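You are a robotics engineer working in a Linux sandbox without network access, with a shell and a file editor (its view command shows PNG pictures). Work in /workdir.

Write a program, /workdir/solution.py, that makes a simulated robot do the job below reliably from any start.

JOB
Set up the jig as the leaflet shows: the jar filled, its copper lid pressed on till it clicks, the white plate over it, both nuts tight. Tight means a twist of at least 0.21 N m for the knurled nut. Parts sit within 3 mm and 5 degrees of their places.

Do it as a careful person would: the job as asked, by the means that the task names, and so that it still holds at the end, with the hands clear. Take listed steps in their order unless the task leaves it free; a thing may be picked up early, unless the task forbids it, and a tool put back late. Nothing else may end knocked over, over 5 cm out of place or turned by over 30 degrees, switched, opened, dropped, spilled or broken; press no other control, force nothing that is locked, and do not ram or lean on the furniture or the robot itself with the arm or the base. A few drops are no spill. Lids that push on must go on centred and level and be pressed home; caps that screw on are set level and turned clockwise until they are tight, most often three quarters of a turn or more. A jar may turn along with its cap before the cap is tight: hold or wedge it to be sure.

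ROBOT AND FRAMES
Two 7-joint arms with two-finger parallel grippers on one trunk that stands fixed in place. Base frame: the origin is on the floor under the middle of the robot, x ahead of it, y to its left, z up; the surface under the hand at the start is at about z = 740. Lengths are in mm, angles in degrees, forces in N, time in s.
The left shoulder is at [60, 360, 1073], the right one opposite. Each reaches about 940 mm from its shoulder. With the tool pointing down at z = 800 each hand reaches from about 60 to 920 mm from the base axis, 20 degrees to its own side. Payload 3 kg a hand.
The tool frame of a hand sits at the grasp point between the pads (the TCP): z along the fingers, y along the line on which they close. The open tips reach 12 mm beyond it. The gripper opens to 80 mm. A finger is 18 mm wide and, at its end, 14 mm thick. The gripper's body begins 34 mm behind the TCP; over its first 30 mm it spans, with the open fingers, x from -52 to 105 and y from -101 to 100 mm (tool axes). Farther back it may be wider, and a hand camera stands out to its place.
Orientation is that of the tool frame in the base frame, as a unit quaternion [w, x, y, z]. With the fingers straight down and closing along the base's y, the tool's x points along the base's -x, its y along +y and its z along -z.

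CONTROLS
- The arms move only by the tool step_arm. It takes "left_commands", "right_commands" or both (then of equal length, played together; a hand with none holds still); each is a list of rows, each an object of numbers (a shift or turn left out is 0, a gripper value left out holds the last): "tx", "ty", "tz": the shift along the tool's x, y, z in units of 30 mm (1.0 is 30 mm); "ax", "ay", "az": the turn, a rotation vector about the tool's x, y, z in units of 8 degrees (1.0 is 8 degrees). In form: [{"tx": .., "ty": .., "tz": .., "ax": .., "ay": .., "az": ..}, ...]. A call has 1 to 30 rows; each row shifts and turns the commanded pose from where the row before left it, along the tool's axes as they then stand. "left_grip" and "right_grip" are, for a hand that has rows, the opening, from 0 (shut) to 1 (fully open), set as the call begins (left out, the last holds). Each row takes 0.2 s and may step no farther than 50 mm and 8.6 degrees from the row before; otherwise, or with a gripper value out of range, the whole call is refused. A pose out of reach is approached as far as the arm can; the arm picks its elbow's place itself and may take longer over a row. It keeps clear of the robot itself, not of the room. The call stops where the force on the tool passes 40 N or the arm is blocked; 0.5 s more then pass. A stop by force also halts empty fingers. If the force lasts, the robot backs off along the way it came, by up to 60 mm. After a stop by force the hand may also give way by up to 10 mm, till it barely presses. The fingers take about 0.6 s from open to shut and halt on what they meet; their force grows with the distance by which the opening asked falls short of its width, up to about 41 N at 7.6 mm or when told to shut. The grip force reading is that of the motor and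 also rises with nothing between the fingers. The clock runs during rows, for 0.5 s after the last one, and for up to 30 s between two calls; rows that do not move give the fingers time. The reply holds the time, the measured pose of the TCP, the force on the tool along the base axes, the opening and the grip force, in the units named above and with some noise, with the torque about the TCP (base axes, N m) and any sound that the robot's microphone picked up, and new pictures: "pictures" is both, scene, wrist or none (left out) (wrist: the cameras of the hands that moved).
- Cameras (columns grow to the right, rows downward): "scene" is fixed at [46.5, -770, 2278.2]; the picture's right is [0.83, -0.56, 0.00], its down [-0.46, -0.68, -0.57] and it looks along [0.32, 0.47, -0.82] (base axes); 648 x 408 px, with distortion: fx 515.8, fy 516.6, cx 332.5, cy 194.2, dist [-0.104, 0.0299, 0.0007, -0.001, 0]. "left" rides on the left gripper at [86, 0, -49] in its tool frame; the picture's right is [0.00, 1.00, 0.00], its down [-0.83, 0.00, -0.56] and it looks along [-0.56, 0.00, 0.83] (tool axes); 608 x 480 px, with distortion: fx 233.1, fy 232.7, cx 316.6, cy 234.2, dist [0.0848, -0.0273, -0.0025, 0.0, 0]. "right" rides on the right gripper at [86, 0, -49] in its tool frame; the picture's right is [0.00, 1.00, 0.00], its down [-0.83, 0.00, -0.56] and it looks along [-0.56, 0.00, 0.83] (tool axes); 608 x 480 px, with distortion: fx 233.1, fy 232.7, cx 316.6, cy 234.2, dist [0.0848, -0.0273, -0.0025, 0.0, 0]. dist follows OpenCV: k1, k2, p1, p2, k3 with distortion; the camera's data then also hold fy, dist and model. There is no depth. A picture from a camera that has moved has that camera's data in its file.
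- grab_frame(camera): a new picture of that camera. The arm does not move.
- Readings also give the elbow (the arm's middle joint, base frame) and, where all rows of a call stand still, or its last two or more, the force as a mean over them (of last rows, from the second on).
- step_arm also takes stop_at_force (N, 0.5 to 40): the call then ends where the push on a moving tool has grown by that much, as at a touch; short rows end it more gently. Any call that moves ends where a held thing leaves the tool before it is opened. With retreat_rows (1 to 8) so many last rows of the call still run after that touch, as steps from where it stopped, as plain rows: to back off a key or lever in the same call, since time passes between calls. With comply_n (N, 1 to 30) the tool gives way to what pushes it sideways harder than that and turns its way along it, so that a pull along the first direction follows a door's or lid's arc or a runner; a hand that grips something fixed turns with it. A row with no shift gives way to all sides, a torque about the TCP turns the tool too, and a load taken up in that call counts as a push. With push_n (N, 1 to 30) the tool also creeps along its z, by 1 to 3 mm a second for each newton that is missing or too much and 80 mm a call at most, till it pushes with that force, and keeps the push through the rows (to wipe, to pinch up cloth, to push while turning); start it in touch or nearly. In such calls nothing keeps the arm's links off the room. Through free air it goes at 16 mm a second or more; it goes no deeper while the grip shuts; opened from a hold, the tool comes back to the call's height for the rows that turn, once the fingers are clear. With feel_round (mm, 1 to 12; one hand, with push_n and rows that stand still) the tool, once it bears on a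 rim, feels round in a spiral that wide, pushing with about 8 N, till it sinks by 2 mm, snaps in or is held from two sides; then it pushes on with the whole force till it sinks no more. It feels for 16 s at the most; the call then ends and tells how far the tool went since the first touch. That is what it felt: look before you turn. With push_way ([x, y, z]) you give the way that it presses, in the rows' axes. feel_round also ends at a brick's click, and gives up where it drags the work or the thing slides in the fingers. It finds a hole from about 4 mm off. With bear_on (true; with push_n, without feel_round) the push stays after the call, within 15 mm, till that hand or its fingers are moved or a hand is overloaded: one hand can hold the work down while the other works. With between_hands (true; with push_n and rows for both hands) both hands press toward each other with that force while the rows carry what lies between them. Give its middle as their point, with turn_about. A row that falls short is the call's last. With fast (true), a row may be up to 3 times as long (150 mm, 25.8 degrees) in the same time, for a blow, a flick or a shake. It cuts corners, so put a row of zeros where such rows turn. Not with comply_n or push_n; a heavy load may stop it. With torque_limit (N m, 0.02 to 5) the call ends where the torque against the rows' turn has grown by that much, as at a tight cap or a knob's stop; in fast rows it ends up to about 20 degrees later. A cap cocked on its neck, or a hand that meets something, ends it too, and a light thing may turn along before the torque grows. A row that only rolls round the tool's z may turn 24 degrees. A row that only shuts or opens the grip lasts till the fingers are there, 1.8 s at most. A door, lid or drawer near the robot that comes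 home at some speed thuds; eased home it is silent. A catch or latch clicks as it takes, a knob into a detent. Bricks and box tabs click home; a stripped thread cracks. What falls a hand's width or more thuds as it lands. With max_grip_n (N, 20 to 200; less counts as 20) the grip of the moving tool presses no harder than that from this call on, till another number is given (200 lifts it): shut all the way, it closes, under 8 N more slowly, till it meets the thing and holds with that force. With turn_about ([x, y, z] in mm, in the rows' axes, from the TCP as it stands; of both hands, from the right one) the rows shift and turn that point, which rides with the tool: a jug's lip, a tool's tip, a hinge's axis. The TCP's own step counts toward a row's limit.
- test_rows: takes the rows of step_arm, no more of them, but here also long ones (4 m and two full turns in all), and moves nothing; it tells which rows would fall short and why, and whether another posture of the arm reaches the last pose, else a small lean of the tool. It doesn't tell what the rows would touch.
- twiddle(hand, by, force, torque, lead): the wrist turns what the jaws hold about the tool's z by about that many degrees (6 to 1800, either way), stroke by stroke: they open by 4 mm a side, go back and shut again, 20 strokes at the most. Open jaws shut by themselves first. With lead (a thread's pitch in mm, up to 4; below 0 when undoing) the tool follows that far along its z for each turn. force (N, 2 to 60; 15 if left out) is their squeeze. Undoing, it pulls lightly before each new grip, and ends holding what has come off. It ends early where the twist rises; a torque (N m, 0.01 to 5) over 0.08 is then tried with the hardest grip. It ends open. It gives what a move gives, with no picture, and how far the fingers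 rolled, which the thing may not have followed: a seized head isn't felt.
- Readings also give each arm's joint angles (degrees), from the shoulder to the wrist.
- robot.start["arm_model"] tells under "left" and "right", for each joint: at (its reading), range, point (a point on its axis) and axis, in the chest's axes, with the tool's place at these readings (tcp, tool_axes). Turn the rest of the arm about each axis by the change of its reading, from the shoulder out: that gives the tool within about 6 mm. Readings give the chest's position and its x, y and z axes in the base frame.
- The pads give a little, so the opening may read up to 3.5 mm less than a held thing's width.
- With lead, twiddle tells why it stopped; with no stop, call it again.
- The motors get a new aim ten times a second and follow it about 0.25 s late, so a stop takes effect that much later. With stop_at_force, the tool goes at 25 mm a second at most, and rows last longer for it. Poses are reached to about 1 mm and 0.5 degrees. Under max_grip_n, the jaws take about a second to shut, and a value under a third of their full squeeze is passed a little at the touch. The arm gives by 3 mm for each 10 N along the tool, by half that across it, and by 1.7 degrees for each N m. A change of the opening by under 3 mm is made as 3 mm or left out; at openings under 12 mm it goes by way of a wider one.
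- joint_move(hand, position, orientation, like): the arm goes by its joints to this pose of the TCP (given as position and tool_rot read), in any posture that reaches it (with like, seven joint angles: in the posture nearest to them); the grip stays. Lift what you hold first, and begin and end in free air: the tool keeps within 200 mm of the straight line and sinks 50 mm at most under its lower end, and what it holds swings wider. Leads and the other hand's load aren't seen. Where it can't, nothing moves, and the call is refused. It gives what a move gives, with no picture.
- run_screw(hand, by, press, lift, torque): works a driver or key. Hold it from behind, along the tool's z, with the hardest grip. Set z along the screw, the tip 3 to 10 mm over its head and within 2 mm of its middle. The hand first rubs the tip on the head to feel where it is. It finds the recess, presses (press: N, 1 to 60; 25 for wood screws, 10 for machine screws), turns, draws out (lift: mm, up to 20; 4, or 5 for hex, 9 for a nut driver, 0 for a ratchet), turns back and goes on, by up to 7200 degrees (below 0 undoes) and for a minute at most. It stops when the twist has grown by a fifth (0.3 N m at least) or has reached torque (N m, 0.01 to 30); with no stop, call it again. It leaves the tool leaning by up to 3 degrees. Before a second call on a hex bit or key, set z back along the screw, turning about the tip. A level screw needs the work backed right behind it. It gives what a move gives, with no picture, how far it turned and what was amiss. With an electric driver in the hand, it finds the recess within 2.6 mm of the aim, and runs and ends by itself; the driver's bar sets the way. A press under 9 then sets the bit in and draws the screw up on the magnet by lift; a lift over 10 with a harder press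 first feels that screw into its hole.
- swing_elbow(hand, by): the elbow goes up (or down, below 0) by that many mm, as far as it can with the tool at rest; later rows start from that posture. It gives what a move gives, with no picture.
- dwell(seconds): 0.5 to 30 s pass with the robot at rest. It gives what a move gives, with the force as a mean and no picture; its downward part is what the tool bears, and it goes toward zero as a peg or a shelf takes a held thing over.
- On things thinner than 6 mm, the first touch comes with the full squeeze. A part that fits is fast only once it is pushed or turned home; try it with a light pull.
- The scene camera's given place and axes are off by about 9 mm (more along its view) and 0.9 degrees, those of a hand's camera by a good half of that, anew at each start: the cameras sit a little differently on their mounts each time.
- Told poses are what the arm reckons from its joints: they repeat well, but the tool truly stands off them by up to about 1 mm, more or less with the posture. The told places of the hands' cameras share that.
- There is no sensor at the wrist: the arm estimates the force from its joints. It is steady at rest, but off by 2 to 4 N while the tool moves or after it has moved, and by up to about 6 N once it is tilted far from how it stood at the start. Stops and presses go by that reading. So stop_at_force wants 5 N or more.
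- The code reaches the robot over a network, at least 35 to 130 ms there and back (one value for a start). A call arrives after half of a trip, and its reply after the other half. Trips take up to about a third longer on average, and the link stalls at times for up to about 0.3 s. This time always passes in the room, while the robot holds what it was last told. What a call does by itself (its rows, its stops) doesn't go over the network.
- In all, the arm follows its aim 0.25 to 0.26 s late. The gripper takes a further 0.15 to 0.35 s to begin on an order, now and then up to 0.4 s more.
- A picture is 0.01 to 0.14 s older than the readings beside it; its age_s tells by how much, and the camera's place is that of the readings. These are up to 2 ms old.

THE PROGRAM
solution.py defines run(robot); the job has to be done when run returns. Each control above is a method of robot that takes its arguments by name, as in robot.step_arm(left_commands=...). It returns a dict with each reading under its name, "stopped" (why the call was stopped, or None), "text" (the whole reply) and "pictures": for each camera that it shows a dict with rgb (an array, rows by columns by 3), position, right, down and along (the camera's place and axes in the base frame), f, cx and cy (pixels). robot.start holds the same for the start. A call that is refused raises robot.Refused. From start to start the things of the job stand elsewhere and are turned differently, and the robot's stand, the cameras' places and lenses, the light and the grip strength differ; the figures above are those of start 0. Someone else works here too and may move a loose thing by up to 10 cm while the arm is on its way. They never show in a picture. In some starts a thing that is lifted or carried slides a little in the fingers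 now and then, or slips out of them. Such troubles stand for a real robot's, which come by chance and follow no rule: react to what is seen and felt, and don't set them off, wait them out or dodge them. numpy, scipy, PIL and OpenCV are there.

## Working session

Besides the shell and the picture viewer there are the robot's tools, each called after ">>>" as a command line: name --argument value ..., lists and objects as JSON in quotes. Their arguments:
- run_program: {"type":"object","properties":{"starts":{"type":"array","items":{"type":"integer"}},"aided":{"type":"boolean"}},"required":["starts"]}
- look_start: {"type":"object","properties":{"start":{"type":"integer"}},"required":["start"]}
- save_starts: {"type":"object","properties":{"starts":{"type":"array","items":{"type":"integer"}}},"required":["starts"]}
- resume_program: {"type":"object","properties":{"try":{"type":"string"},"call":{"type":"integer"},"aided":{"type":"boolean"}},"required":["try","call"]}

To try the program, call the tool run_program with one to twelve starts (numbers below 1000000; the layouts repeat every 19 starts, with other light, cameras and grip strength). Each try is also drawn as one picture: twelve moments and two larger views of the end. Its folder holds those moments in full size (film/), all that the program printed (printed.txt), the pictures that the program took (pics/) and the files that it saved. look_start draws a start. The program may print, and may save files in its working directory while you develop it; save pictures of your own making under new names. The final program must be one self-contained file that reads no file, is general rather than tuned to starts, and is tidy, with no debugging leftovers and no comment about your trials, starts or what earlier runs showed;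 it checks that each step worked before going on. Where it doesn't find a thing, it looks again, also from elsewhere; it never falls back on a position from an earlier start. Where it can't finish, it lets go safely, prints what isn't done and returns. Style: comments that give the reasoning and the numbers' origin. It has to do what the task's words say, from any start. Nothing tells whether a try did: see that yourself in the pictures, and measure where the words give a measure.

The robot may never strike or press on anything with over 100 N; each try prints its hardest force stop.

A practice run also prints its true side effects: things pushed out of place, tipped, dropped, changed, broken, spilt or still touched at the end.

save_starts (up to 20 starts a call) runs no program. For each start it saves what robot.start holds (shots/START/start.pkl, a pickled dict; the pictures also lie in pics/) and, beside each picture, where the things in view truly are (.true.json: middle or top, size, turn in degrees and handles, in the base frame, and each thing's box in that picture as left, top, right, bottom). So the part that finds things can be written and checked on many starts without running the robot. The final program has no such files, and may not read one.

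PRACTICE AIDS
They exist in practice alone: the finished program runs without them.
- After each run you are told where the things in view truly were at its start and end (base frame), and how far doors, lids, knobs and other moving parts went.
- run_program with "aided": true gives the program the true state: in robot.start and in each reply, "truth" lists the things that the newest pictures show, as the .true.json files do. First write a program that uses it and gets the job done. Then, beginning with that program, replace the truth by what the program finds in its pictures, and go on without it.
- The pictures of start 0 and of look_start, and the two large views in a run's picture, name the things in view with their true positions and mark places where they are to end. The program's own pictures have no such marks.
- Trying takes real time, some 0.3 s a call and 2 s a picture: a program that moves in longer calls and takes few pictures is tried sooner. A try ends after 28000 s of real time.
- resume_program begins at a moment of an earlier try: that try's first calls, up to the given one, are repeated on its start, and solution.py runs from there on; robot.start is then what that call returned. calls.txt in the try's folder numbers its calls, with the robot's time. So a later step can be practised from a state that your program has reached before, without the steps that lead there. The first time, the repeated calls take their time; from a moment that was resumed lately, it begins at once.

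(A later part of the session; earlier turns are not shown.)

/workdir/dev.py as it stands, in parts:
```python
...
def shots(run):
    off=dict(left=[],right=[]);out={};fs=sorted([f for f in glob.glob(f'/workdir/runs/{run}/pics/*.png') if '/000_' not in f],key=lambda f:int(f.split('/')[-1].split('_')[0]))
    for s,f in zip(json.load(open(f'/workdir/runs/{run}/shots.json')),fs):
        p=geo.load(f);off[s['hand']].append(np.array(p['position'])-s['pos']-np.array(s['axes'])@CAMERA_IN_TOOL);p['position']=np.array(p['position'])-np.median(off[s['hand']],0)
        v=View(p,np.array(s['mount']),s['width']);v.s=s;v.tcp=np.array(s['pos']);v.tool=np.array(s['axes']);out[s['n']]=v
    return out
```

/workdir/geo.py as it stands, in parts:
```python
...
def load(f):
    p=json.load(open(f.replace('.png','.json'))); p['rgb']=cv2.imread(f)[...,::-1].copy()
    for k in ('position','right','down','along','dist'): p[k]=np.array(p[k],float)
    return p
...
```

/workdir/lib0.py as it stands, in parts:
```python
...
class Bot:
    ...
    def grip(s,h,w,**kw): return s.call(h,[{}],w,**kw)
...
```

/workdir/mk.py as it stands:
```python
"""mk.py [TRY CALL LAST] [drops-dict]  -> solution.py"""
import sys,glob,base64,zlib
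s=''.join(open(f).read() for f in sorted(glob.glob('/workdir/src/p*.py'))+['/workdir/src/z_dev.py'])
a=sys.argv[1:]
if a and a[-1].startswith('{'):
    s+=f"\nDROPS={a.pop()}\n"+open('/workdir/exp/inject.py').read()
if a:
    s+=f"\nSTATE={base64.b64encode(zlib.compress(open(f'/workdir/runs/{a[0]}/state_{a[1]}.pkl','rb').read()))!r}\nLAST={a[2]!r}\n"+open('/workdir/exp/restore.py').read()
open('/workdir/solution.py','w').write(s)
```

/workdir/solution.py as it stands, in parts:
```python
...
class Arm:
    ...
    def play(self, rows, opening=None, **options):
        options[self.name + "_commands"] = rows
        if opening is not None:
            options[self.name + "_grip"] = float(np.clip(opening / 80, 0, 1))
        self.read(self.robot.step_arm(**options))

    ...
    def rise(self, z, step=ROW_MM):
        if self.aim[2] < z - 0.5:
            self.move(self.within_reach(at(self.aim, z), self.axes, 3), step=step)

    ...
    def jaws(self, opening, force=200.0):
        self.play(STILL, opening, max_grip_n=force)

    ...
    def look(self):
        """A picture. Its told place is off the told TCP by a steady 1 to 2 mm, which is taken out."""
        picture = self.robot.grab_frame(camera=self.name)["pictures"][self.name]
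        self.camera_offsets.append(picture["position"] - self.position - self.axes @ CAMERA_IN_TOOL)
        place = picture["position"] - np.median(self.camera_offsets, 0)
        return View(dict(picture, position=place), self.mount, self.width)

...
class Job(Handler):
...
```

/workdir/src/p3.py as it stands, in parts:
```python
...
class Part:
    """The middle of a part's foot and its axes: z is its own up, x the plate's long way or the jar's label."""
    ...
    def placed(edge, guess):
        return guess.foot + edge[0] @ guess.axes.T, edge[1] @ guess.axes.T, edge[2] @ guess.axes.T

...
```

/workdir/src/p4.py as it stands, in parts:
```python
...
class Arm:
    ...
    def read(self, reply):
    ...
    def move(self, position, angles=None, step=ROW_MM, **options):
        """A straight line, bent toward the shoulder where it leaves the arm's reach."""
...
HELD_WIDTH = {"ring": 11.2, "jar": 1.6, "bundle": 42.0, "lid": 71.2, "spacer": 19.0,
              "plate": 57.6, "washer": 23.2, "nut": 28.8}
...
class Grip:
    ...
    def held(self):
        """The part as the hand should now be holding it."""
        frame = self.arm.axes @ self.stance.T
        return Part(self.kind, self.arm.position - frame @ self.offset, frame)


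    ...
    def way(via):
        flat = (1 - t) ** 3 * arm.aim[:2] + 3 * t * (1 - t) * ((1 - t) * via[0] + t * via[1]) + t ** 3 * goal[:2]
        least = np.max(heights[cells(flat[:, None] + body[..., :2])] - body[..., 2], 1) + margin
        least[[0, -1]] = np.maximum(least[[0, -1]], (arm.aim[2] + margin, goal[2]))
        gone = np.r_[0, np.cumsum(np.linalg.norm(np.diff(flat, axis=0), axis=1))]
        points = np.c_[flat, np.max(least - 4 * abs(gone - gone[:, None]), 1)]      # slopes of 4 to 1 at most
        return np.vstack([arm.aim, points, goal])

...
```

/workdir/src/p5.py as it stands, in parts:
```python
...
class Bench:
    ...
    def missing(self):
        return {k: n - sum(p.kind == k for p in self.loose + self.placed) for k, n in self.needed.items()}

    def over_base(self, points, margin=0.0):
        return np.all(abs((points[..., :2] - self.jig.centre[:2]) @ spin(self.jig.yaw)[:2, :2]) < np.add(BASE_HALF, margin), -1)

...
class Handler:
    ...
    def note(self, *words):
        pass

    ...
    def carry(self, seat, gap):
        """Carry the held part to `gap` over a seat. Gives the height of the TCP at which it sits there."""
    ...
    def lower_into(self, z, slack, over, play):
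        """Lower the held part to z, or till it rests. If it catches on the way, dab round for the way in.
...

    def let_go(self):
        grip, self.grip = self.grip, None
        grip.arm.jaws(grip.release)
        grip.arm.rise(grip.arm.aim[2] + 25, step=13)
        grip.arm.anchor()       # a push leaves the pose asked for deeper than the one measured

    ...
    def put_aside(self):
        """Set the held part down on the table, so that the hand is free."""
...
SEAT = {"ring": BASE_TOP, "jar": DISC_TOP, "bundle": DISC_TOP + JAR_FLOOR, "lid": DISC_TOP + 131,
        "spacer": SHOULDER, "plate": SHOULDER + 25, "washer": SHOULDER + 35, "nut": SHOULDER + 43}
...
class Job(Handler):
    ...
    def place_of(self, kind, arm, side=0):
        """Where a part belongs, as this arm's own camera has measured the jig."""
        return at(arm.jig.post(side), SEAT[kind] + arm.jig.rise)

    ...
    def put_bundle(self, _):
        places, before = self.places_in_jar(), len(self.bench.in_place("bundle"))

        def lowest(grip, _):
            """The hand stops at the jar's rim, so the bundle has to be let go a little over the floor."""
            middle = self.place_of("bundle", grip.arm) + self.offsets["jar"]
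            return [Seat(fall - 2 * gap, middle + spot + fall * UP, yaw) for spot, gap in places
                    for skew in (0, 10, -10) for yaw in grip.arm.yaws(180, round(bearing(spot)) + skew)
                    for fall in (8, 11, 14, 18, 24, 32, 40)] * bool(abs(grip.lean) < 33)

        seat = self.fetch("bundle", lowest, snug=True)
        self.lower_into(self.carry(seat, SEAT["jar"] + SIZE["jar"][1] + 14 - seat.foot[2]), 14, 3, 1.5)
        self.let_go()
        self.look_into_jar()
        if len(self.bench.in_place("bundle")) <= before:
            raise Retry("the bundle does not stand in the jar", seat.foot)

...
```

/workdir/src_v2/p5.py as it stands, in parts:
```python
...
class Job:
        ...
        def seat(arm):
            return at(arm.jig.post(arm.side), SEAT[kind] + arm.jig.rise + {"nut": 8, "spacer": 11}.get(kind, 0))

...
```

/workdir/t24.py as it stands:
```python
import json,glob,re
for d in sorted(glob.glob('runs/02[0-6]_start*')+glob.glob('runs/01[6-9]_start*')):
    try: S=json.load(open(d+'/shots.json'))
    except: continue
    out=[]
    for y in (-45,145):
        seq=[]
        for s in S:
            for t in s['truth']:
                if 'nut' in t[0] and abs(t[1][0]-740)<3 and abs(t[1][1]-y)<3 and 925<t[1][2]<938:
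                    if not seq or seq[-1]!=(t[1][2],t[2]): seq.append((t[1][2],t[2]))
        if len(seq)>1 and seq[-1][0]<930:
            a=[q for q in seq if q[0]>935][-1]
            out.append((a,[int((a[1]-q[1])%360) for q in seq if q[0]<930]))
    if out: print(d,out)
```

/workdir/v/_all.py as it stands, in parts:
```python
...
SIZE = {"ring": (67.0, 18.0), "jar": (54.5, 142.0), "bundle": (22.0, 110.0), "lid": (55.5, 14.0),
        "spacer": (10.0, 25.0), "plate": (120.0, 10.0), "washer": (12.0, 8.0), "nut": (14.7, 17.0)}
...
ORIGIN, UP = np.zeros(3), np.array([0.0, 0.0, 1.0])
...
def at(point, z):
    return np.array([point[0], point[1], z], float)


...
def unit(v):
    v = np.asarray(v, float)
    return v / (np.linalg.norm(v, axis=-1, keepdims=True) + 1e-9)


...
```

View /workdir/runs/037_start2/film.png

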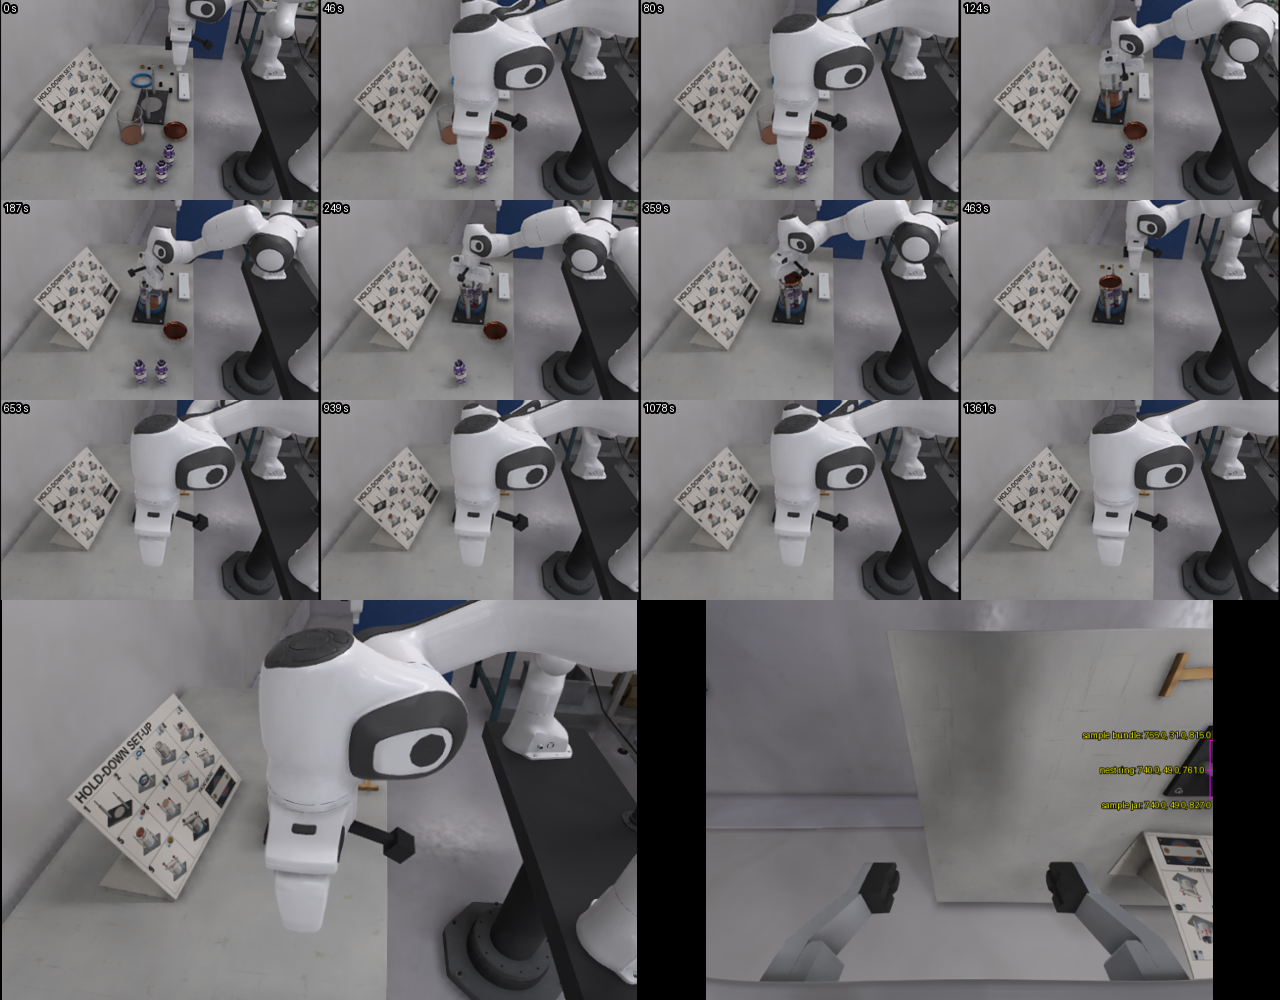

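```bash
cd /workdir && sed -i "s#glob.glob('runs/02\[0-6\]_start\*')+glob.glob('runs/01\[6-9\]_start\*')#glob.glob('runs/'+__import__('sys').argv[1]+'_start*')#" t24.py && python t24.py 037; awk '$1>=95 && $1<=125' runs/037_start2/log.txt | cut -c1-200; echo; awk '$1>=296 && $1<=356' runs/037_start8/log.txt | cut -c1-200
```

```text
runs/037_start1 [((936.0, -55.0), [33]), ((936.0, -90.0), [33])]
runs/037_start2 [((936.0, -84.0), [25]), ((936.0, -109.0), [26])]
runs/037_start8 [((936.0, -76.0), [24]), ((936.0, -73.0), [25])]
98 grip 43.0 [617.4 370.4 851. ] [-0.7  0.3  0.8]
98 way 46 top 0 high rows 15
106 touch [756.8  63.1 873.3] -4.0 [-0.4  0.7  1.6]
      110 ['heard: thud']
117 confirm jar [-0.6 -1.4  1.2] 0.0 0.7 4
117 confirm bundles [array([710.7,  41.4, 760. ])]
117 == bundle 2
117 plan bundle at (641, 447) tilt 0 cost 15.4 left yaw -105 lean -18 [  6.2   0.  111. ] [745.8  75.6 766.7] -105 [0. 0. 1.]
119 look 0 [641.5 446.7 795.4] 0.6 0.6
124 look 1 [640.9 446.1 795.5] 0.62 0.71

296 confirm spacer [0.8 0.5 0.2] 0.0 0.91 2
296 == the plate
296 plan plate at (617, -132) tilt 0 cost 0.7 left yaw -84 lean -0 [ 0.   0.  13.5] [739.1  49.6 901.7] -90 [0. 0. 1.]
300 look 0 [ 615.9 -133.4  758.6] 1.0 1.0
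306 look 1 [ 616.7 -133.3  758.2] 0.97 0.94
308 look 2 [ 616.7 -132.9  758.9] 0.86 0.72
310 grip 57.7 [ 616.6 -133.1  766.9] [-0.6 -0.7 -0.8]
310 way 31 top 0 high rows 24
      311 ['stopped in row 8 (left hand): the held thing left the tool']
311 SLIP plate 6.5 [611.3 -67.3 795.9] stopped in row 8 (left hand): 
312 PRINT the plate: the plate slipped from the fingers; looking again
330 stray plate at (614, -82) z757.9 t0 spot 0.64 colour 0.68 share 0.99 | 0:0.96 0:1.55
330 survey [611.3 -67.3 800.9] ['washer at (587, -328) z744 t0', 'washer at (603, -283) z744 t0', 'plate at (614, -82) z758 t0'] {}
330 plan plate at (614, -82) tilt 0 cost 1.8 left yaw -84 lean -0 [ 0.   0.  13.5] [739.1  49.6 901.7] -90 [0. 0. 1.]
334 look 0 [613.5 -83.  757.8] 1.0 1.0
338 look 1 [614.3 -82.9 758.4] 0.95 0.89
340 look 2 [614.4 -82.9 758.8] 0.84 0.68
345 grip 57.7 [614.6 -83.1 767.8] [ 1.  -0.2 -1.3]
345 way 28 top 0 high rows 24
347 INHAND plate [738.5  49.3 955. ] seen [-0.1  0.1  0.3] 0.3 0.61 true off [-0.7  0.5 -0. ] tilt 0
351 touch [739.6  49.3 916.3] 0.6 [ 1.2 -0.5 -1.5]
356 confirm plate [-0.3 -0.4  0.1] 0.0 0.62 2
356 == the right washer
356 plan washer at (603, -283) tilt 0 cost 0.6 right yaw 30 lean -0 [ 0.   0.  13.5] [739.3 -44.7 911.2] 30 [0. 0. 1.]
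```

```bash
cd /workdir && awk '$1>=92 && $1<=98' runs/037_start2/log.txt | cut -c1-200; awk '$1>=98 && $1<=112' runs/037_start2/joints.txt | cut -d'|' -f1; awk '$1>=98 && $1<=112' runs/037_start2/calls.txt | tr '\n' ';'; python - <<'EOF'
import json
S=json.load(open('/workdir/runs/037_start2/shots.json'))
for s in S:
    if 90<s['n']<125: print(s['n'],s['width'],[t[1:] for t in s['truth'] if 'bundle' in t[0] and t[1][1]<200])
EOF
grep -c thud runs/0*/log.txt | grep -v ":0"; grep -B3 thud runs/02[2-6]*/log.txt | cut -c1-150 | grep -v look | head -40
```

```text
92 look 1 [620.7 375.9 795.4] 0.64 0.76
94 look 2 [620.7 375.9 795.4] 0.62 0.68
98 grip 43.0 [617.4 370.4 851. ] [-0.7  0.3  0.8]
98 way 46 top 0 high rows 15
98 step_arm -2 20 2 129 -38 26 -86 617 370 851 
99 step_arm 14 62 13 51 -30 60 -111 845 107 891 
100 step_arm 15 38 16 75 -29 64 -105 757 63 1023 
101 step_arm 15 38 16 75 -29 64 -105 757 63 1023 
102 step_arm 15 37 16 75 -29 63 -105 758 64 1023 
103 step_arm 15 37 16 76 -29 62 -105 756 64 1023 
104 step_arm 15 37 16 75 -29 63 -104 757 64 1022 
105 step_arm 16 46 13 80 -34 50 -99 757 63 886 
106 step_arm 16 47 13 80 -34 49 -98 757 63 873 
107 step_arm 16 48 13 80 -34 50 -98 757 63 873 
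108 step_arm 16 46 14 80 -33 52 -100 757 63 898 
109 step_arm 15 40 15 78 -30 58 -103 756 63 974 
110 step_arm 6 44 28 70 -20 71 -146 739 50 991 
112 step_arm 14 42 16 70 -11 70 -70 738 50 991 
98 166.1 s step_arm;99 173.0 s step_arm;100 176.8 s step_arm;101 177.7 s step_arm;102 178.5 s step_arm;103 179.4 s step_arm;104 180.2 s step_arm;105 186.8 s step_arm;106 188.1 s step_arm;107 189.7 s step_arm;108 190.7 s step_arm;109 192.1 s step_arm;110 193.9 s step_arm;111 194.1 s grab_frame;112 197.1 s step_arm;92 61.9 []
94 61.9 []
111 80.0 [[[712.0, 42.0, 815.0], -166.0, 0]]
113 80.0 [[[712.0, 42.0, 815.0], -166.0, 0]]
115 80.0 [[[712.0, 42.0, 815.0], -166.0, 0]]
117 80.0 [[[712.0, 42.0, 815.0], -166.0, 0]]
119 80.0 [[[712.0, 42.0, 815.0], -166.0, 0]]
124 62.1 [[[712.0, 42.0, 815.0], -166.0, 0]]
runs/014_start0/log.txt:1
runs/015_start0/log.txt:1
runs/015_start4/log.txt:2
runs/016_start2/log.txt:1
runs/017_start0/log.txt:2
runs/017_start7/log.txt:2
runs/019_start20/log.txt:5
runs/019_start21/log.txt:8
runs/019_start22/log.txt:11
runs/019_start23/log.txt:9
runs/019_start24/log.txt:10
runs/019_start25/log.txt:11
runs/019_start26/log.txt:9
runs/019_start27/log.txt:11
runs/022_start11/log.txt:1
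runs/022_start6/log.txt:1
runs/023_start4/log.txt:1
runs/037_start2/log.txt:1
runs/022_start11/log.txt-233 grip 19.0 [557.6 -38.8 759.3] [-0.1  0.6 -0.6]
runs/022_start11/log.txt-233 way 21 top 4 high rows 9
runs/022_start11/log.txt:      234 ['heard: thud', 'stopped in row 18 (right hand): the held thing left the tool']
--
runs/022_start6/log.txt-146 way 25 top 5 high rows 8
runs/022_start6/log.txt-      147 ['stopped in row 4 (left hand): the held thing left the tool']
runs/022_start6/log.txt-147 SLIP bundle 27.9 [627.1 388.2 758.7] stopped in row 4 (left hand): 
runs/022_start6/log.txt:      148 ['heard: thud']
--
runs/023_start4/log.txt-502 grip 42.5 [666.  603.6 851.1] [-0.9  0.3  0.7]
runs/023_start4/log.txt-503 GRIPPED bundle [661.8 606.7 795.4] 0  true off [-0.   0.3 -0.4] tilt 180
runs/023_start4/log.txt-503 way 41 top 5 high rows 9
runs/023_start4/log.txt:      504 ['heard: thud', 'stopped in row 10 (left hand): the held thing left the tool']
```

```bash
cd /workdir && cat > exp/rel.py <<'EOF'

def _run(self):
    self.robot.kind='bundle'
    arm=self.left
    def show(what):
        r=self.robot.rep; f=r['left_finger_force']; arm.look()
        print(what,arm.width,f,arm.position,arm.force,[(t['centre'],t['tilt'],t['yaw']) for t in self.robot.rep['truth'] if 'bundle' in t['name'] and t['centre'][1]<200])
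    arm.play([{}]); show('held')
    arm.jaws(47); show('47')
    arm.play([{}]*3); show('wait')
    arm.rise(arm.aim[2]+8); show('up')
    arm.jaws(50); show('50')
Job.run=_run
EOF
cat src/p*.py src/z_dev.py exp/rel.py > solution.py
```

```text
(no output)
```

>>> resume_program --try "037_start2" --call 106 --aided true

```text
start 2: the program ran to its end; ended at 195 s after 10 calls; force stops 0; side effects: none; picture: runs/038_start2/film.png
truly, at the start (base frame, mm): nest ring middle [828.0, -162.0, 749.0], turned -99.0 degrees; sample jar middle [797.0, 249.0, 811.0], turned -75.0 degrees; white hold-down plate middle [577.0, -127.0, 759.0], turned -87.0 degrees; sample bundle middle [621.0, 377.0, 795.0], turned -92.0 degrees; sample bundle middle [641.0, 447.0, 795.0], turned -86.0 degrees; sample bundle middle [718.0, 457.0, 795.0], turned -27.0 degrees; black spacer middle [650.0, -78.0, 752.0], turned -102.0 degrees; thick washer middle [655.0, -257.0, 744.0], turned -108.0 degrees; black spacer middle [712.0, -127.0, 752.0], turned -58.0 degrees; thick washer middle [811.0, -306.0, 744.0], turned -86.0 degrees; copper sample lid middle [606.0, 211.0, 747.0], turned -94.0 degrees; knurled nut middle [735.0, -326.0, 748.0], turned -84.0 degrees; knurled nut middle [857.0, -311.0, 748.0], turned -80.0 degrees; plate rest middle [577.0, -127.0, 747.0], turned -87.0 degrees
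truly, at the end (base frame, mm): nest ring middle [740.0, 51.0, 761.0], turned -99.0 degrees; sample jar middle [741.0, 52.0, 827.0], turned -89.0 degrees; white hold-down plate middle [577.0, -127.0, 759.0], turned -87.0 degrees; sample bundle middle [763.0, 69.0, 815.0], turned -115.0 degrees; sample bundle middle [641.0, 447.0, 795.0], turned -86.0 degrees; sample bundle middle [718.0, 457.0, 795.0], turned -27.0 degrees; black spacer middle [650.0, -78.0, 752.0], turned -102.0 degrees; thick washer middle [655.0, -257.0, 744.0], turned -108.0 degrees; black spacer middle [712.0, -127.0, 752.0], turned -58.0 degrees; thick washer middle [811.0, -306.0, 744.0], turned -86.0 degrees; copper sample lid middle [606.0, 211.0, 747.0], turned -94.0 degrees; knurled nut middle [735.0, -326.0, 748.0], turned -84.0 degrees; knurled nut middle [857.0, -311.0, 748.0], turned -80.0 degrees; plate rest middle [577.0, -127.0, 747.0], turned -87.0 degrees; leaflet middle [1048.0, 140.0, 873.0], turned -94.0 degrees
2 held 43.0 19.7 [756.8  62.9 872.7] [0.1 0.5 1.4] [([763.0, 68.0, 817.0], 0, -116.0)]
4 47 46.7 0.0 [756.7  62.7 873.3] [0.3 0.5 1.5] [([764.0, 68.0, 815.0], 0, -115.0)]
6 wait 46.7 0.1 [756.7  62.8 873.3] [0.4 0.5 1.6] [([764.0, 68.0, 815.0], 0, -115.0)]
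8 up 46.9 0.0 [756.6  62.9 879.9] [ 0.3  0.6 -0.1] [([763.0, 69.0, 815.0], 0, -115.0)]
10 50 49.9 0.1 [756.4  63.2 881.1] [ 0.   0.5 -0.1] [([763.0, 69.0, 815.0], 0, -115.0)]
```

```bash
cd /workdir && cat > exp/rel.py <<'EOF'

def _run(self):
    self.robot.kind='bundle'
    arm=self.left
    def show(what):
        r=self.robot.rep; f=r['left_finger_force']; arm.look()
        print(what,arm.width,f,arm.position,arm.force,[(t['centre'],t['tilt'],t['yaw']) for t in self.robot.rep['truth'] if 'bundle' in t['name'] and t['centre'][1]<200])
    print(self.robot.start['left_gripper_width'],self.robot.start['left_finger_force'])
    arm.play([{}]); show('held')
    arm.jaws(50); show('50')
Job.run=_run
EOF
cat src/p*.py src/z_dev.py exp/rel.py > solution.py
```

```text
(no output)
```

>>> resume_program --try "037_start2" --call 108 --aided true

```text
start 2: the program ran to its end; ended at 193 s after 4 calls; force stops 0; side effects: jig jar is still touched; jig bundle does not stay where it was left; jig jar does not stay where it was left; picture: runs/039_start2/film.png
truly, at the start (base frame, mm): nest ring middle [828.0, -162.0, 749.0], turned -99.0 degrees; sample jar middle [797.0, 249.0, 811.0], turned -75.0 degrees; white hold-down plate middle [577.0, -127.0, 759.0], turned -87.0 degrees; sample bundle middle [621.0, 377.0, 795.0], turned -92.0 degrees; sample bundle middle [641.0, 447.0, 795.0], turned -86.0 degrees; sample bundle middle [718.0, 457.0, 795.0], turned -27.0 degrees; black spacer middle [650.0, -78.0, 752.0], turned -102.0 degrees; thick washer middle [655.0, -257.0, 744.0], turned -108.0 degrees; black spacer middle [712.0, -127.0, 752.0], turned -58.0 degrees; thick washer middle [811.0, -306.0, 744.0], turned -86.0 degrees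; copper sample lid middle [606.0, 211.0, 747.0], turned -94.0 degrees; knurled nut middle [735.0, -326.0, 748.0], turned -84.0 degrees; knurled nut middle [857.0, -311.0, 748.0], turned -80.0 degrees; plate rest middle [577.0, -127.0, 747.0], turned -87.0 degrees
truly, at the end (base frame, mm): nest ring middle [740.0, 51.0, 761.0], turned -99.0 degrees; sample jar middle [741.0, 52.0, 851.0], turned -89.0 degrees; white hold-down plate middle [577.0, -127.0, 759.0], turned -87.0 degrees; sample bundle middle [763.0, 69.0, 839.0], turned -114.0 degrees; sample bundle middle [641.0, 447.0, 795.0], turned -86.0 degrees; sample bundle middle [718.0, 457.0, 795.0], turned -27.0 degrees; black spacer middle [650.0, -78.0, 752.0], turned -102.0 degrees; thick washer middle [655.0, -257.0, 744.0], turned -108.0 degrees; black spacer middle [712.0, -127.0, 752.0], turned -58.0 degrees; thick washer middle [811.0, -306.0, 744.0], turned -86.0 degrees; copper sample lid middle [606.0, 211.0, 747.0], turned -94.0 degrees; knurled nut middle [735.0, -326.0, 748.0], turned -84.0 degrees; knurled nut middle [857.0, -311.0, 748.0], turned -80.0 degrees; leaflet middle [1048.0, 140.0, 873.0], turned -94.0 degrees; plate rest middle [577.0, -127.0, 747.0], turned -87.0 degrees
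0 46.0 0.1
2 held 46.0 0.1 [757.   63.1 897.5] [ 0.7  0.7 -1.3] [([763.0, 69.0, 840.0], 0, -114.0)]
4 50 46.0 0.0 [757.   63.1 897.2] [ 0.8  0.6 -1.3] [([763.0, 69.0, 839.0], 0, -114.0)]
```

```bash
cd /workdir && for f in runs/026_*/log.txt runs/037_*/log.txt; do awk '/== bundle 1/,/== the lid/' $f | grep -E "plan|touch|caught|confirm bundles" | sed -E 's/array//g; s/ +/ /g' | awk '/plan/{printf "lean %s fall %s | ", $14, $(NF-4)} /touch|caught/{printf "%s ", $0} /confirm/{print ""}' | cut -c1-150; done
```

```text
lean lean fall 766.9] | 111 touch [756.7 65.3 873.9] -3.7 [1.3 1.2 2.4] 
lean lean fall 776.9] | lean lean fall 776.9] | 179 touch [741.6 30.1 884.7] -3.5 [ 1.7 -0.4 2.7] 
lean lean fall 766.9] | 111 touch [756.8 62.7 874.3] -3.7 [ 0.1 -0.1 1. ] 
lean lean fall 776.9] | 137 touch [740.4 27.2 883.3] -4.4 [0.3 0.4 0.9] 
lean lean fall 772.9] | lean lean fall 772.9] | 203 touch [720.4 59.9 880.5] -3.6 [ 0.5 0.5 -0.4] 
lean lean fall 767.7] | 118 touch [759.1 61. 876.7] -1.7 [-0.6 -0.3 -0.7] 
lean lean fall 770.7] | 147 touch [724.9 62. 879.2] -3.0 [-0.5 1.9 0.5] 
lean lean fall 773.7] | 176 touch [742.3 27.7 882.1] -2.3 [-0.5 -0.5 -0.4] 
lean lean fall 767.4] | 147 touch [758.8 65.6 873.8] -4.3 [-1.3 0.8 1.7] 
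lean lean fall 773.4] | 175 touch [721.8 64.1 880.5] -3.8 [2.5 0.9 2.1] 
lean lean fall 773.4] | 206 touch [740.3 32.4 882.2] -2.9 [ 1.3 -1.7 1.1] 
lean lean fall 767.1] | lean lean fall 767.1] | 180 touch [758.9 65.1 874.7] -4.0 [1.5 0.2 2.2] 
lean lean fall 770.1] | 209 touch [722.4 64.6 879.7] -2.2 [2.1 1.2 2.8] 
lean lean fall 773.1] | 238 touch [739.9 32.5 880.8] -3.2 [0.3 0.5 2.9] 
lean lean fall 766.7] | 106 touch [756.8 63.1 873.3] -4.0 [-0.4 0.7 1.6] 
lean lean fall 766.7] | 136 touch [745.2 70.4 872.9] -4.1 [0.1 0.5 0.1] 
lean lean fall 766.7] | 164 touch [753.8 34.1 876.6] -1.9 [-0.3 -0.5 2.4] 
lean lean fall 767.2] | 113 touch [757.9 63. 873. ] -4.8 [ 0.4 -0.4 0. ] 
lean lean fall 773.2] | 142 touch [719.9 61.5 879.2] -5.1 [ 0. -0.5 -1.9] 
lean lean fall 777.2] | 175 touch [737.8 26.8 887. ] -1.6 [-0.4 -0.3 -1.5] 
```

```bash
cd /workdir
python - <<'EOF'
p='/workdir/src/p5.py'; s=open(p).read()
s=s.replace('''    def let_go(self):
        grip, self.grip = self.grip, None
        grip.arm.jaws(grip.release)
''','''    def let_go(self, aside=None):
        grip, self.grip = self.grip, None
        grip.arm.jaws(grip.release)
        self.note("released", grip.arm.width)
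        if aside is not None:
            grip.arm.move(grip.arm.aim + aside, step=3)
''')
s=s.replace('''        self.lower_into(self.carry(seat, SEAT["jar"] + SIZE["jar"][1] + 14 - seat.foot[2]), 14, 3, 1.5)
        self.let_go()
''','''        self.lower_into(self.carry(seat, SEAT["jar"] + SIZE["jar"][1] + 14 - seat.foot[2]), 14, 1.5, 1.5)
        # The open fingers can wedge in the jar's rim and would lift it: first step to where it is wider.
        self.let_go(aside=7 * unit(at(self.working.jig.centre - self.working.aim, 0)) + 4 * UP)
''')
open(p,'w').write(s)
EOF
sed -n '/== the right spacer/,$p' runs/037_start8/log.txt | grep -E "plan|way|touch|INHAND" | cut -c1-170 | head -30; grep -E "^(249|272|296|356|406|459) " runs/037_start8/calls.txt
```

```text
249 plan spacer at (698, -144) tilt 0 cost 4.9 right yaw 45 lean 0 [ 0.  0. 19.] [739.3 -44.7 888.2] 45 [0. 0. 1.]
262 way 26 top 0 high rows 15
264 INHAND spacer [737.5 -43.8 963. ] seen [ 2.4 -0.4 -1.5] 0.3 0.96 true off [-0.5 -1.2  0. ] tilt 0
267 touch [740.1 -44.2 906.9] 0.1 [ 0.  -0.2  0.9]
272 plan spacer at (698, -193) tilt 0 cost 7.8 right yaw 98 lean 25 [ 0.  0. 19.] [739.3 145.3 900.2] 60 [0. 0. 1.]
283 way 47 top 0 high rows 23
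286 INHAND spacer [738.3 145.2 963.9] seen [-0.6 -1.7  0.4] 0.4 0.68 true off [ 0.2 -0.7  0.1] tilt 0
291 touch [739.3 145.9 919.6] 0.4 [-1.6  0.1 -0.3]
296 plan plate at (617, -132) tilt 0 cost 0.7 left yaw -84 lean -0 [ 0.   0.  13.5] [739.1  49.6 901.7] -90 [0. 0. 1.]
310 way 31 top 0 high rows 24
330 plan plate at (614, -82) tilt 0 cost 1.8 left yaw -84 lean -0 [ 0.   0.  13.5] [739.1  49.6 901.7] -90 [0. 0. 1.]
345 way 28 top 0 high rows 24
347 INHAND plate [738.5  49.3 955. ] seen [-0.1  0.1  0.3] 0.3 0.61 true off [-0.7  0.5 -0. ] tilt 0
351 touch [739.6  49.3 916.3] 0.6 [ 1.2 -0.5 -1.5]
356 plan washer at (603, -283) tilt 0 cost 0.6 right yaw 30 lean -0 [ 0.   0.  13.5] [739.3 -44.7 911.2] 30 [0. 0. 1.]
367 way 35 top 0 high rows 19
370 INHAND washer [739.5 -43.7 953.3] seen [ 3.4  0.5 -1.7] 0.2 0.95 true off [ 0.3 -0.5  0.7] tilt 0
375 touch [739.8 -44.1 925.2] 0.8 [0.2 0.9 0.3]
380 plan washer at (587, -328) tilt 0 cost 4.4 right yaw 30 lean 18 [ 0.   0.  15.8] [739.3 145.3 911.2] 30 [0. 0. 1.]
393 way 57 top 0 high rows 20
396 INHAND washer [738.  146.3 953.3] seen [ 4.6 -0.3 -1.5] 0.3 1.0 true off [ 0.8 -0.7 -0.3] tilt 0
401 touch [739.8 145.5 928. ] 1.4 [-0.9  1.2 -0.3]
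406 plan nut at (748, -339) tilt 0 cost 0.7 right yaw 30 lean -0 [ 0.   0.  14.8] [739.3 -44.7 926.7] 30 [0. 0. 1.]
421 way 35 top 0 high rows 18
424 INHAND nut [740.  -44.6 958.2] seen [-1.7 -0.1  0.9] 0.4 0.87 true off [-0.3 -0.4 -0.2] tilt 0
427 touch [739.3 -45.2 943. ] 1.6 [-0.3  0.8 -0.4]
432 plan nut at (888, -329) tilt 0 cost 4.9 right yaw 15 lean 18 [-0.   0.  15.8] [739.3 145.3 926.7] 30 [0. 0. 1.]
445 way 62 top 0 high rows 18
449 INHAND nut [739.7 145.1 958.4] seen [-4.3  0.3  1. ] 0.2 0.7 true off [ 0.2 -0.2 -0.4] tilt 0
454 touch [739.6 145.1 944.8] 1.3 [-1.4  0.1  1.4]
249 416.4 s grab_frame
272 468.5 s grab_frame
296 518.9 s grab_frame
356 607.6 s grab_frame
406 678.6 s grab_frame
459 748.9 s grab_frame
```

```bash
cd /workdir && cat > exp/inject.py <<'EOF'

# fault injection: open the jaws on the way. DROPS: kind -> list of (low, high) fractions of the way, or None
_carry = Handler.carry
def carry(self, seat, gap):
    arm, kind = self.grip.arm, self.grip.kind
    f = DROPS[kind].pop(0) if DROPS.get(kind) and self.bench.over_base(seat.foot) else None
    def follow(points, angles, **kw):
        del arm.follow
        if f is None: return arm.follow(points, angles, **kw)
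        n = int(np.clip(_rng.uniform(*f) * len(points), 1, len(points) - 3))
        if not arm.follow(points[:n], angles[:n]): return False
        self.note("INJECT", kind, n, len(points), self.grip.held().foot)
        jolt = _rng.uniform(-1, 1, 3) * (0, 16, 12) * (kind in ("nut", "spacer", "washer")) * np.arange(1, 4)[:, None] / 3
        arm.follow(points[n:n + 3] + abs(jolt[:, 1:2]) * 0.4 * UP, angles[n:n + 3] + jolt, opening=HELD_WIDTH[kind] + (5 if kind != "lid" else -8))
        arm.stopped = "left the tool"
        return False
    arm.follow = follow
    return _carry(self, seat, gap)
Handler.carry = carry
_steps, _attempt, _bearings = Job.steps, Job.attempt, Job.get_bearings
Job.steps = lambda self: [s for s in _steps(self) if not any(w in s.name for w in DROPS.get("skip", ()))]
def attempt(self, step):
    global _rng
    _rng = np.random.default_rng(int(self.left.mount[0] * 1e6) % 10000 + self.robot.n + DROPS.get("seed", 0))
    try:
        _attempt(self, step)
    except Failed as e:
        if step.kind not in ("washer", "nut"): raise
        print("FAILED", step.name, e)
        if self.grip: self.put_aside()
        self.bench.placed.append(Part(step.kind, self.place_of(step.kind, self.working, step.side)))
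        if self.bench.missing()[step.kind] < 0:
            self.bench.loose.remove(max((p for p in self.bench.loose if p.kind == step.kind), key=lambda p: p.tilt + p.foot[2]))
Job.attempt = attempt
EOF
python mk.py '{"skip":("bundle","tru","tight"),"spacer":[(.1,.5),None,(.3,.8)],"washer":[(.1,.5),None,(.4,.8)],"nut":[(.1,.5),(.4,.7),None,(.5,.85)]}' && python -c "import solution"
```

```text
(no output)
```

>>> run_program --starts '[9,10,15,16]' --aided true

```text
start 9: the program ran to its end; ended at 1179 s after 709 calls; force stops 0; side effects: none; picture: runs/040_start9/film.png
truly, at the start (base frame, mm): nest ring middle [869.0, -174.0, 749.0], turned -91.0 degrees; sample jar middle [810.0, 281.0, 811.0], turned -65.0 degrees; white hold-down plate middle [600.0, -275.0, 759.0], turned -107.0 degrees; sample bundle middle [611.0, 436.0, 795.0], turned -136.0 degrees; sample bundle middle [685.0, 408.0, 795.0], turned -80.0 degrees; sample bundle middle [778.0, 425.0, 795.0], turned -54.0 degrees; black spacer middle [729.0, -178.0, 752.0], turned -123.0 degrees; thick washer middle [695.0, -288.0, 744.0], turned -96.0 degrees; black spacer middle [663.0, -92.0, 752.0], turned -119.0 degrees; thick washer middle [713.0, -376.0, 744.0], turned -110.0 degrees; copper sample lid middle [636.0, 273.0, 747.0], turned -76.0 degrees; knurled nut middle [760.0, -324.0, 748.0], turned -109.0 degrees; knurled nut middle [746.0, -236.0, 748.0], turned -112.0 degrees; plate rest middle [600.0, -275.0, 747.0], turned -107.0 degrees
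truly, at the end (base frame, mm): nest ring middle [741.0, 50.0, 761.0], turned -90.0 degrees; sample jar middle [742.0, 49.0, 827.0], turned -92.0 degrees; white hold-down plate middle [740.0, 49.0, 907.0], turned -90.0 degrees; sample bundle middle [611.0, 436.0, 795.0], turned -136.0 degrees; sample bundle middle [685.0, 408.0, 795.0], turned -80.0 degrees; sample bundle middle [778.0, 425.0, 795.0], turned -54.0 degrees; thick washer middle [740.0, -45.0, 916.0], turned -96.0 degrees; thick washer middle [740.0, 145.0, 916.0], turned -77.0 degrees; copper sample lid middle [742.0, 49.0, 894.0], turned -79.0 degrees; knurled nut middle [740.0, -45.0, 936.0], turned -109.0 degrees; knurled nut middle [740.0, 145.0, 936.0], turned 159.0 degrees; plate rest middle [600.0, -275.0, 747.0], turned -107.0 degrees
140 the right spacer: the spacer slipped from the fingers; looking again
211 the left spacer: the spacer slipped from the fingers; looking again
325 the right washer: the washer slipped from the fingers; looking again
390 the left washer: the washer slipped from the fingers; looking again
457 the right nut: the nut slipped from the fingers; looking again
496 the right nut: the nut slipped from the fingers; looking again
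565 the left nut: the nut slipped from the fingers; looking again
649 the left nut: the right arm was stopped (out of reach); looking again

start 10: the program ran to its end; ended at 1380 s after 813 calls; force stops 0; side effects: jig nut on the floor; picture: runs/040_start10/film.png
truly, at the start (base frame, mm): nest ring middle [804.0, -165.0, 749.0], turned -104.0 degrees; sample jar middle [826.0, 238.0, 811.0], turned -81.0 degrees; white hold-down plate middle [613.0, -169.0, 759.0], turned -80.0 degrees; sample bundle middle [637.0, 386.0, 795.0], turned -98.0 degrees; sample bundle middle [716.0, 382.0, 795.0], turned -111.0 degrees; sample bundle middle [900.0, 402.0, 795.0], turned -86.0 degrees; black spacer middle [695.0, -104.0, 752.0], turned -98.0 degrees; thick washer middle [727.0, -278.0, 744.0], turned -91.0 degrees; black spacer middle [694.0, -216.0, 752.0], turned -96.0 degrees; thick washer middle [685.0, -333.0, 744.0], turned -85.0 degrees; copper sample lid middle [677.0, 264.0, 747.0], turned -95.0 degrees; knurled nut middle [753.0, -341.0, 748.0], turned -77.0 degrees; knurled nut middle [893.0, -308.0, 748.0], turned -95.0 degrees
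truly, at the end (base frame, mm): nest ring middle [741.0, 50.0, 761.0], turned -104.0 degrees; sample jar middle [739.0, 48.0, 827.0], turned -89.0 degrees; sample bundle middle [637.0, 386.0, 795.0], turned -98.0 degrees; sample bundle middle [716.0, 382.0, 795.0], turned -111.0 degrees; sample bundle middle [900.0, 402.0, 795.0], turned -86.0 degrees; knurled nut middle [322.0, 39.0, 8.0], turned 10.0 degrees
138 the right spacer: the spacer slipped from the fingers; looking again
216 the left spacer: the spacer slipped from the fingers; looking again
348 the right washer: the washer slipped from the fingers; looking again
409 the left washer: the washer slipped from the fingers; looking again
476 the right nut: the nut slipped from the fingers; looking again
515 the right nut: the nut slipped from the fingers; looking again
686 the left nut: the nut slipped from the fingers; looking again
812 FAILED the left nut no nut was found

start 15: the program ran to its end; ended at 397 s after 228 calls; force stops 0; side effects: none; picture: runs/040_start15/film.png
truly, at the start (base frame, mm): nest ring middle [877.0, -189.0, 749.0], turned -113.0 degrees; sample jar middle [797.0, 286.0, 811.0], turned -71.0 degrees; white hold-down plate middle [581.0, -274.0, 759.0], turned -81.0 degrees; sample bundle middle [596.0, 394.0, 795.0], turned -94.0 degrees; sample bundle middle [704.0, 418.0, 795.0], turned -88.0 degrees; sample bundle middle [827.0, 448.0, 795.0], turned -79.0 degrees; black spacer middle [593.0, -76.0, 752.0], turned -69.0 degrees; thick washer middle [664.0, -267.0, 744.0], turned -69.0 degrees; black spacer middle [659.0, -88.0, 752.0], turned -107.0 degrees; thick washer middle [684.0, -316.0, 744.0], turned -117.0 degrees; copper sample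 lid middle [646.0, 270.0, 747.0], turned -83.0 degrees; knurled nut middle [737.0, -208.0, 748.0], turned -118.0 degrees; knurled nut middle [788.0, -325.0, 748.0], turned -80.0 degrees; plate rest middle [581.0, -274.0, 747.0], turned -81.0 degrees
truly, at the end (base frame, mm): nest ring middle [740.0, 49.0, 761.0], turned -120.0 degrees; sample jar middle [739.0, 47.0, 827.0], turned -90.0 degrees; white hold-down plate middle [581.0, -274.0, 759.0], turned -81.0 degrees; sample bundle middle [596.0, 394.0, 795.0], turned -94.0 degrees; sample bundle middle [704.0, 418.0, 795.0], turned -88.0 degrees; sample bundle middle [827.0, 448.0, 795.0], turned -79.0 degrees; black spacer middle [740.0, -45.0, 890.0], turned -69.0 degrees; thick washer middle [664.0, -267.0, 744.0], turned -69.0 degrees; black spacer middle [606.0, -171.0, 750.0], turned 167.0 degrees; thick washer middle [684.0, -316.0, 744.0], turned -117.0 degrees; copper sample lid middle [739.0, 47.0, 894.0], turned -83.0 degrees; knurled nut middle [737.0, -208.0, 748.0], turned -118.0 degrees; knurled nut middle [788.0, -325.0, 748.0], turned -80.0 degrees; plate rest middle [581.0, -274.0, 747.0], turned -81.0 degrees
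140 the right spacer: the spacer slipped from the fingers; looking again
226 Stopped: the hand cannot get at the spacer at (606, -171). Not done: the left spacer, the plate, the right washer, the left washer, the right nut, the left nut.

start 16: the program ran to its end; ended at 1352 s after 814 calls; force stops 0; side effects: none; picture: runs/040_start16/film.png
truly, at the start (base frame, mm): nest ring middle [821.0, -191.0, 749.0], turned -95.0 degrees; sample jar middle [843.0, 280.0, 811.0], turned -87.0 degrees; white hold-down plate middle [600.0, -252.0, 759.0], turned -81.0 degrees; sample bundle middle [635.0, 382.0, 795.0], turned -85.0 degrees; sample bundle middle [703.0, 449.0, 795.0], turned -75.0 degrees; sample bundle middle [866.0, 429.0, 795.0], turned -63.0 degrees; black spacer middle [566.0, -41.0, 752.0], turned -77.0 degrees; thick washer middle [699.0, -290.0, 744.0], turned -88.0 degrees; black spacer middle [715.0, -91.0, 752.0], turned -97.0 degrees; thick washer middle [686.0, -360.0, 744.0], turned -58.0 degrees; copper sample lid middle [640.0, 255.0, 747.0], turned -101.0 degrees; knurled nut middle [753.0, -333.0, 748.0], turned -108.0 degrees; knurled nut middle [886.0, -315.0, 748.0], turned -117.0 degrees; plate rest middle [600.0, -252.0, 747.0], turned -81.0 degrees
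truly, at the end (base frame, mm): nest ring middle [740.0, 50.0, 761.0], turned -94.0 degrees; sample jar middle [741.0, 48.0, 827.0], turned -91.0 degrees; white hold-down plate middle [740.0, 51.0, 907.0], turned -90.0 degrees; sample bundle middle [635.0, 382.0, 795.0], turned -85.0 degrees; sample bundle middle [703.0, 449.0, 795.0], turned -75.0 degrees; sample bundle middle [866.0, 429.0, 795.0], turned -63.0 degrees; black spacer middle [740.0, -45.0, 890.0], turned 150.0 degrees; thick washer middle [739.0, -45.0, 916.0], turned -87.0 degrees; thick washer middle [739.0, 145.0, 916.0], turned -89.0 degrees; copper sample lid middle [741.0, 48.0, 894.0], turned -101.0 degrees; knurled nut middle [740.0, 145.0, 936.0], turned 15.0 degrees; knurled nut middle [740.0, -45.0, 936.0], turned -118.0 degrees; plate rest middle [600.0, -252.0, 747.0], turned -81.0 degrees
140 the right spacer: the spacer slipped from the fingers; looking again
202 the left spacer: the spacer slipped from the fingers; looking again
298 the right washer: the washer slipped from the fingers; looking again
363 the left washer: the washer slipped from the fingers; looking again
428 the right nut: the nut slipped from the fingers; looking again
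466 the right nut: the nut slipped from the fingers; looking again
587 the left nut: the nut slipped from the fingers; looking again
627 the left nut: the nut slipped from the fingers; looking again
713 the left nut: the right arm was stopped (out of reach); looking again
758 the left nut: the right arm was stopped (out of reach); looking again
```

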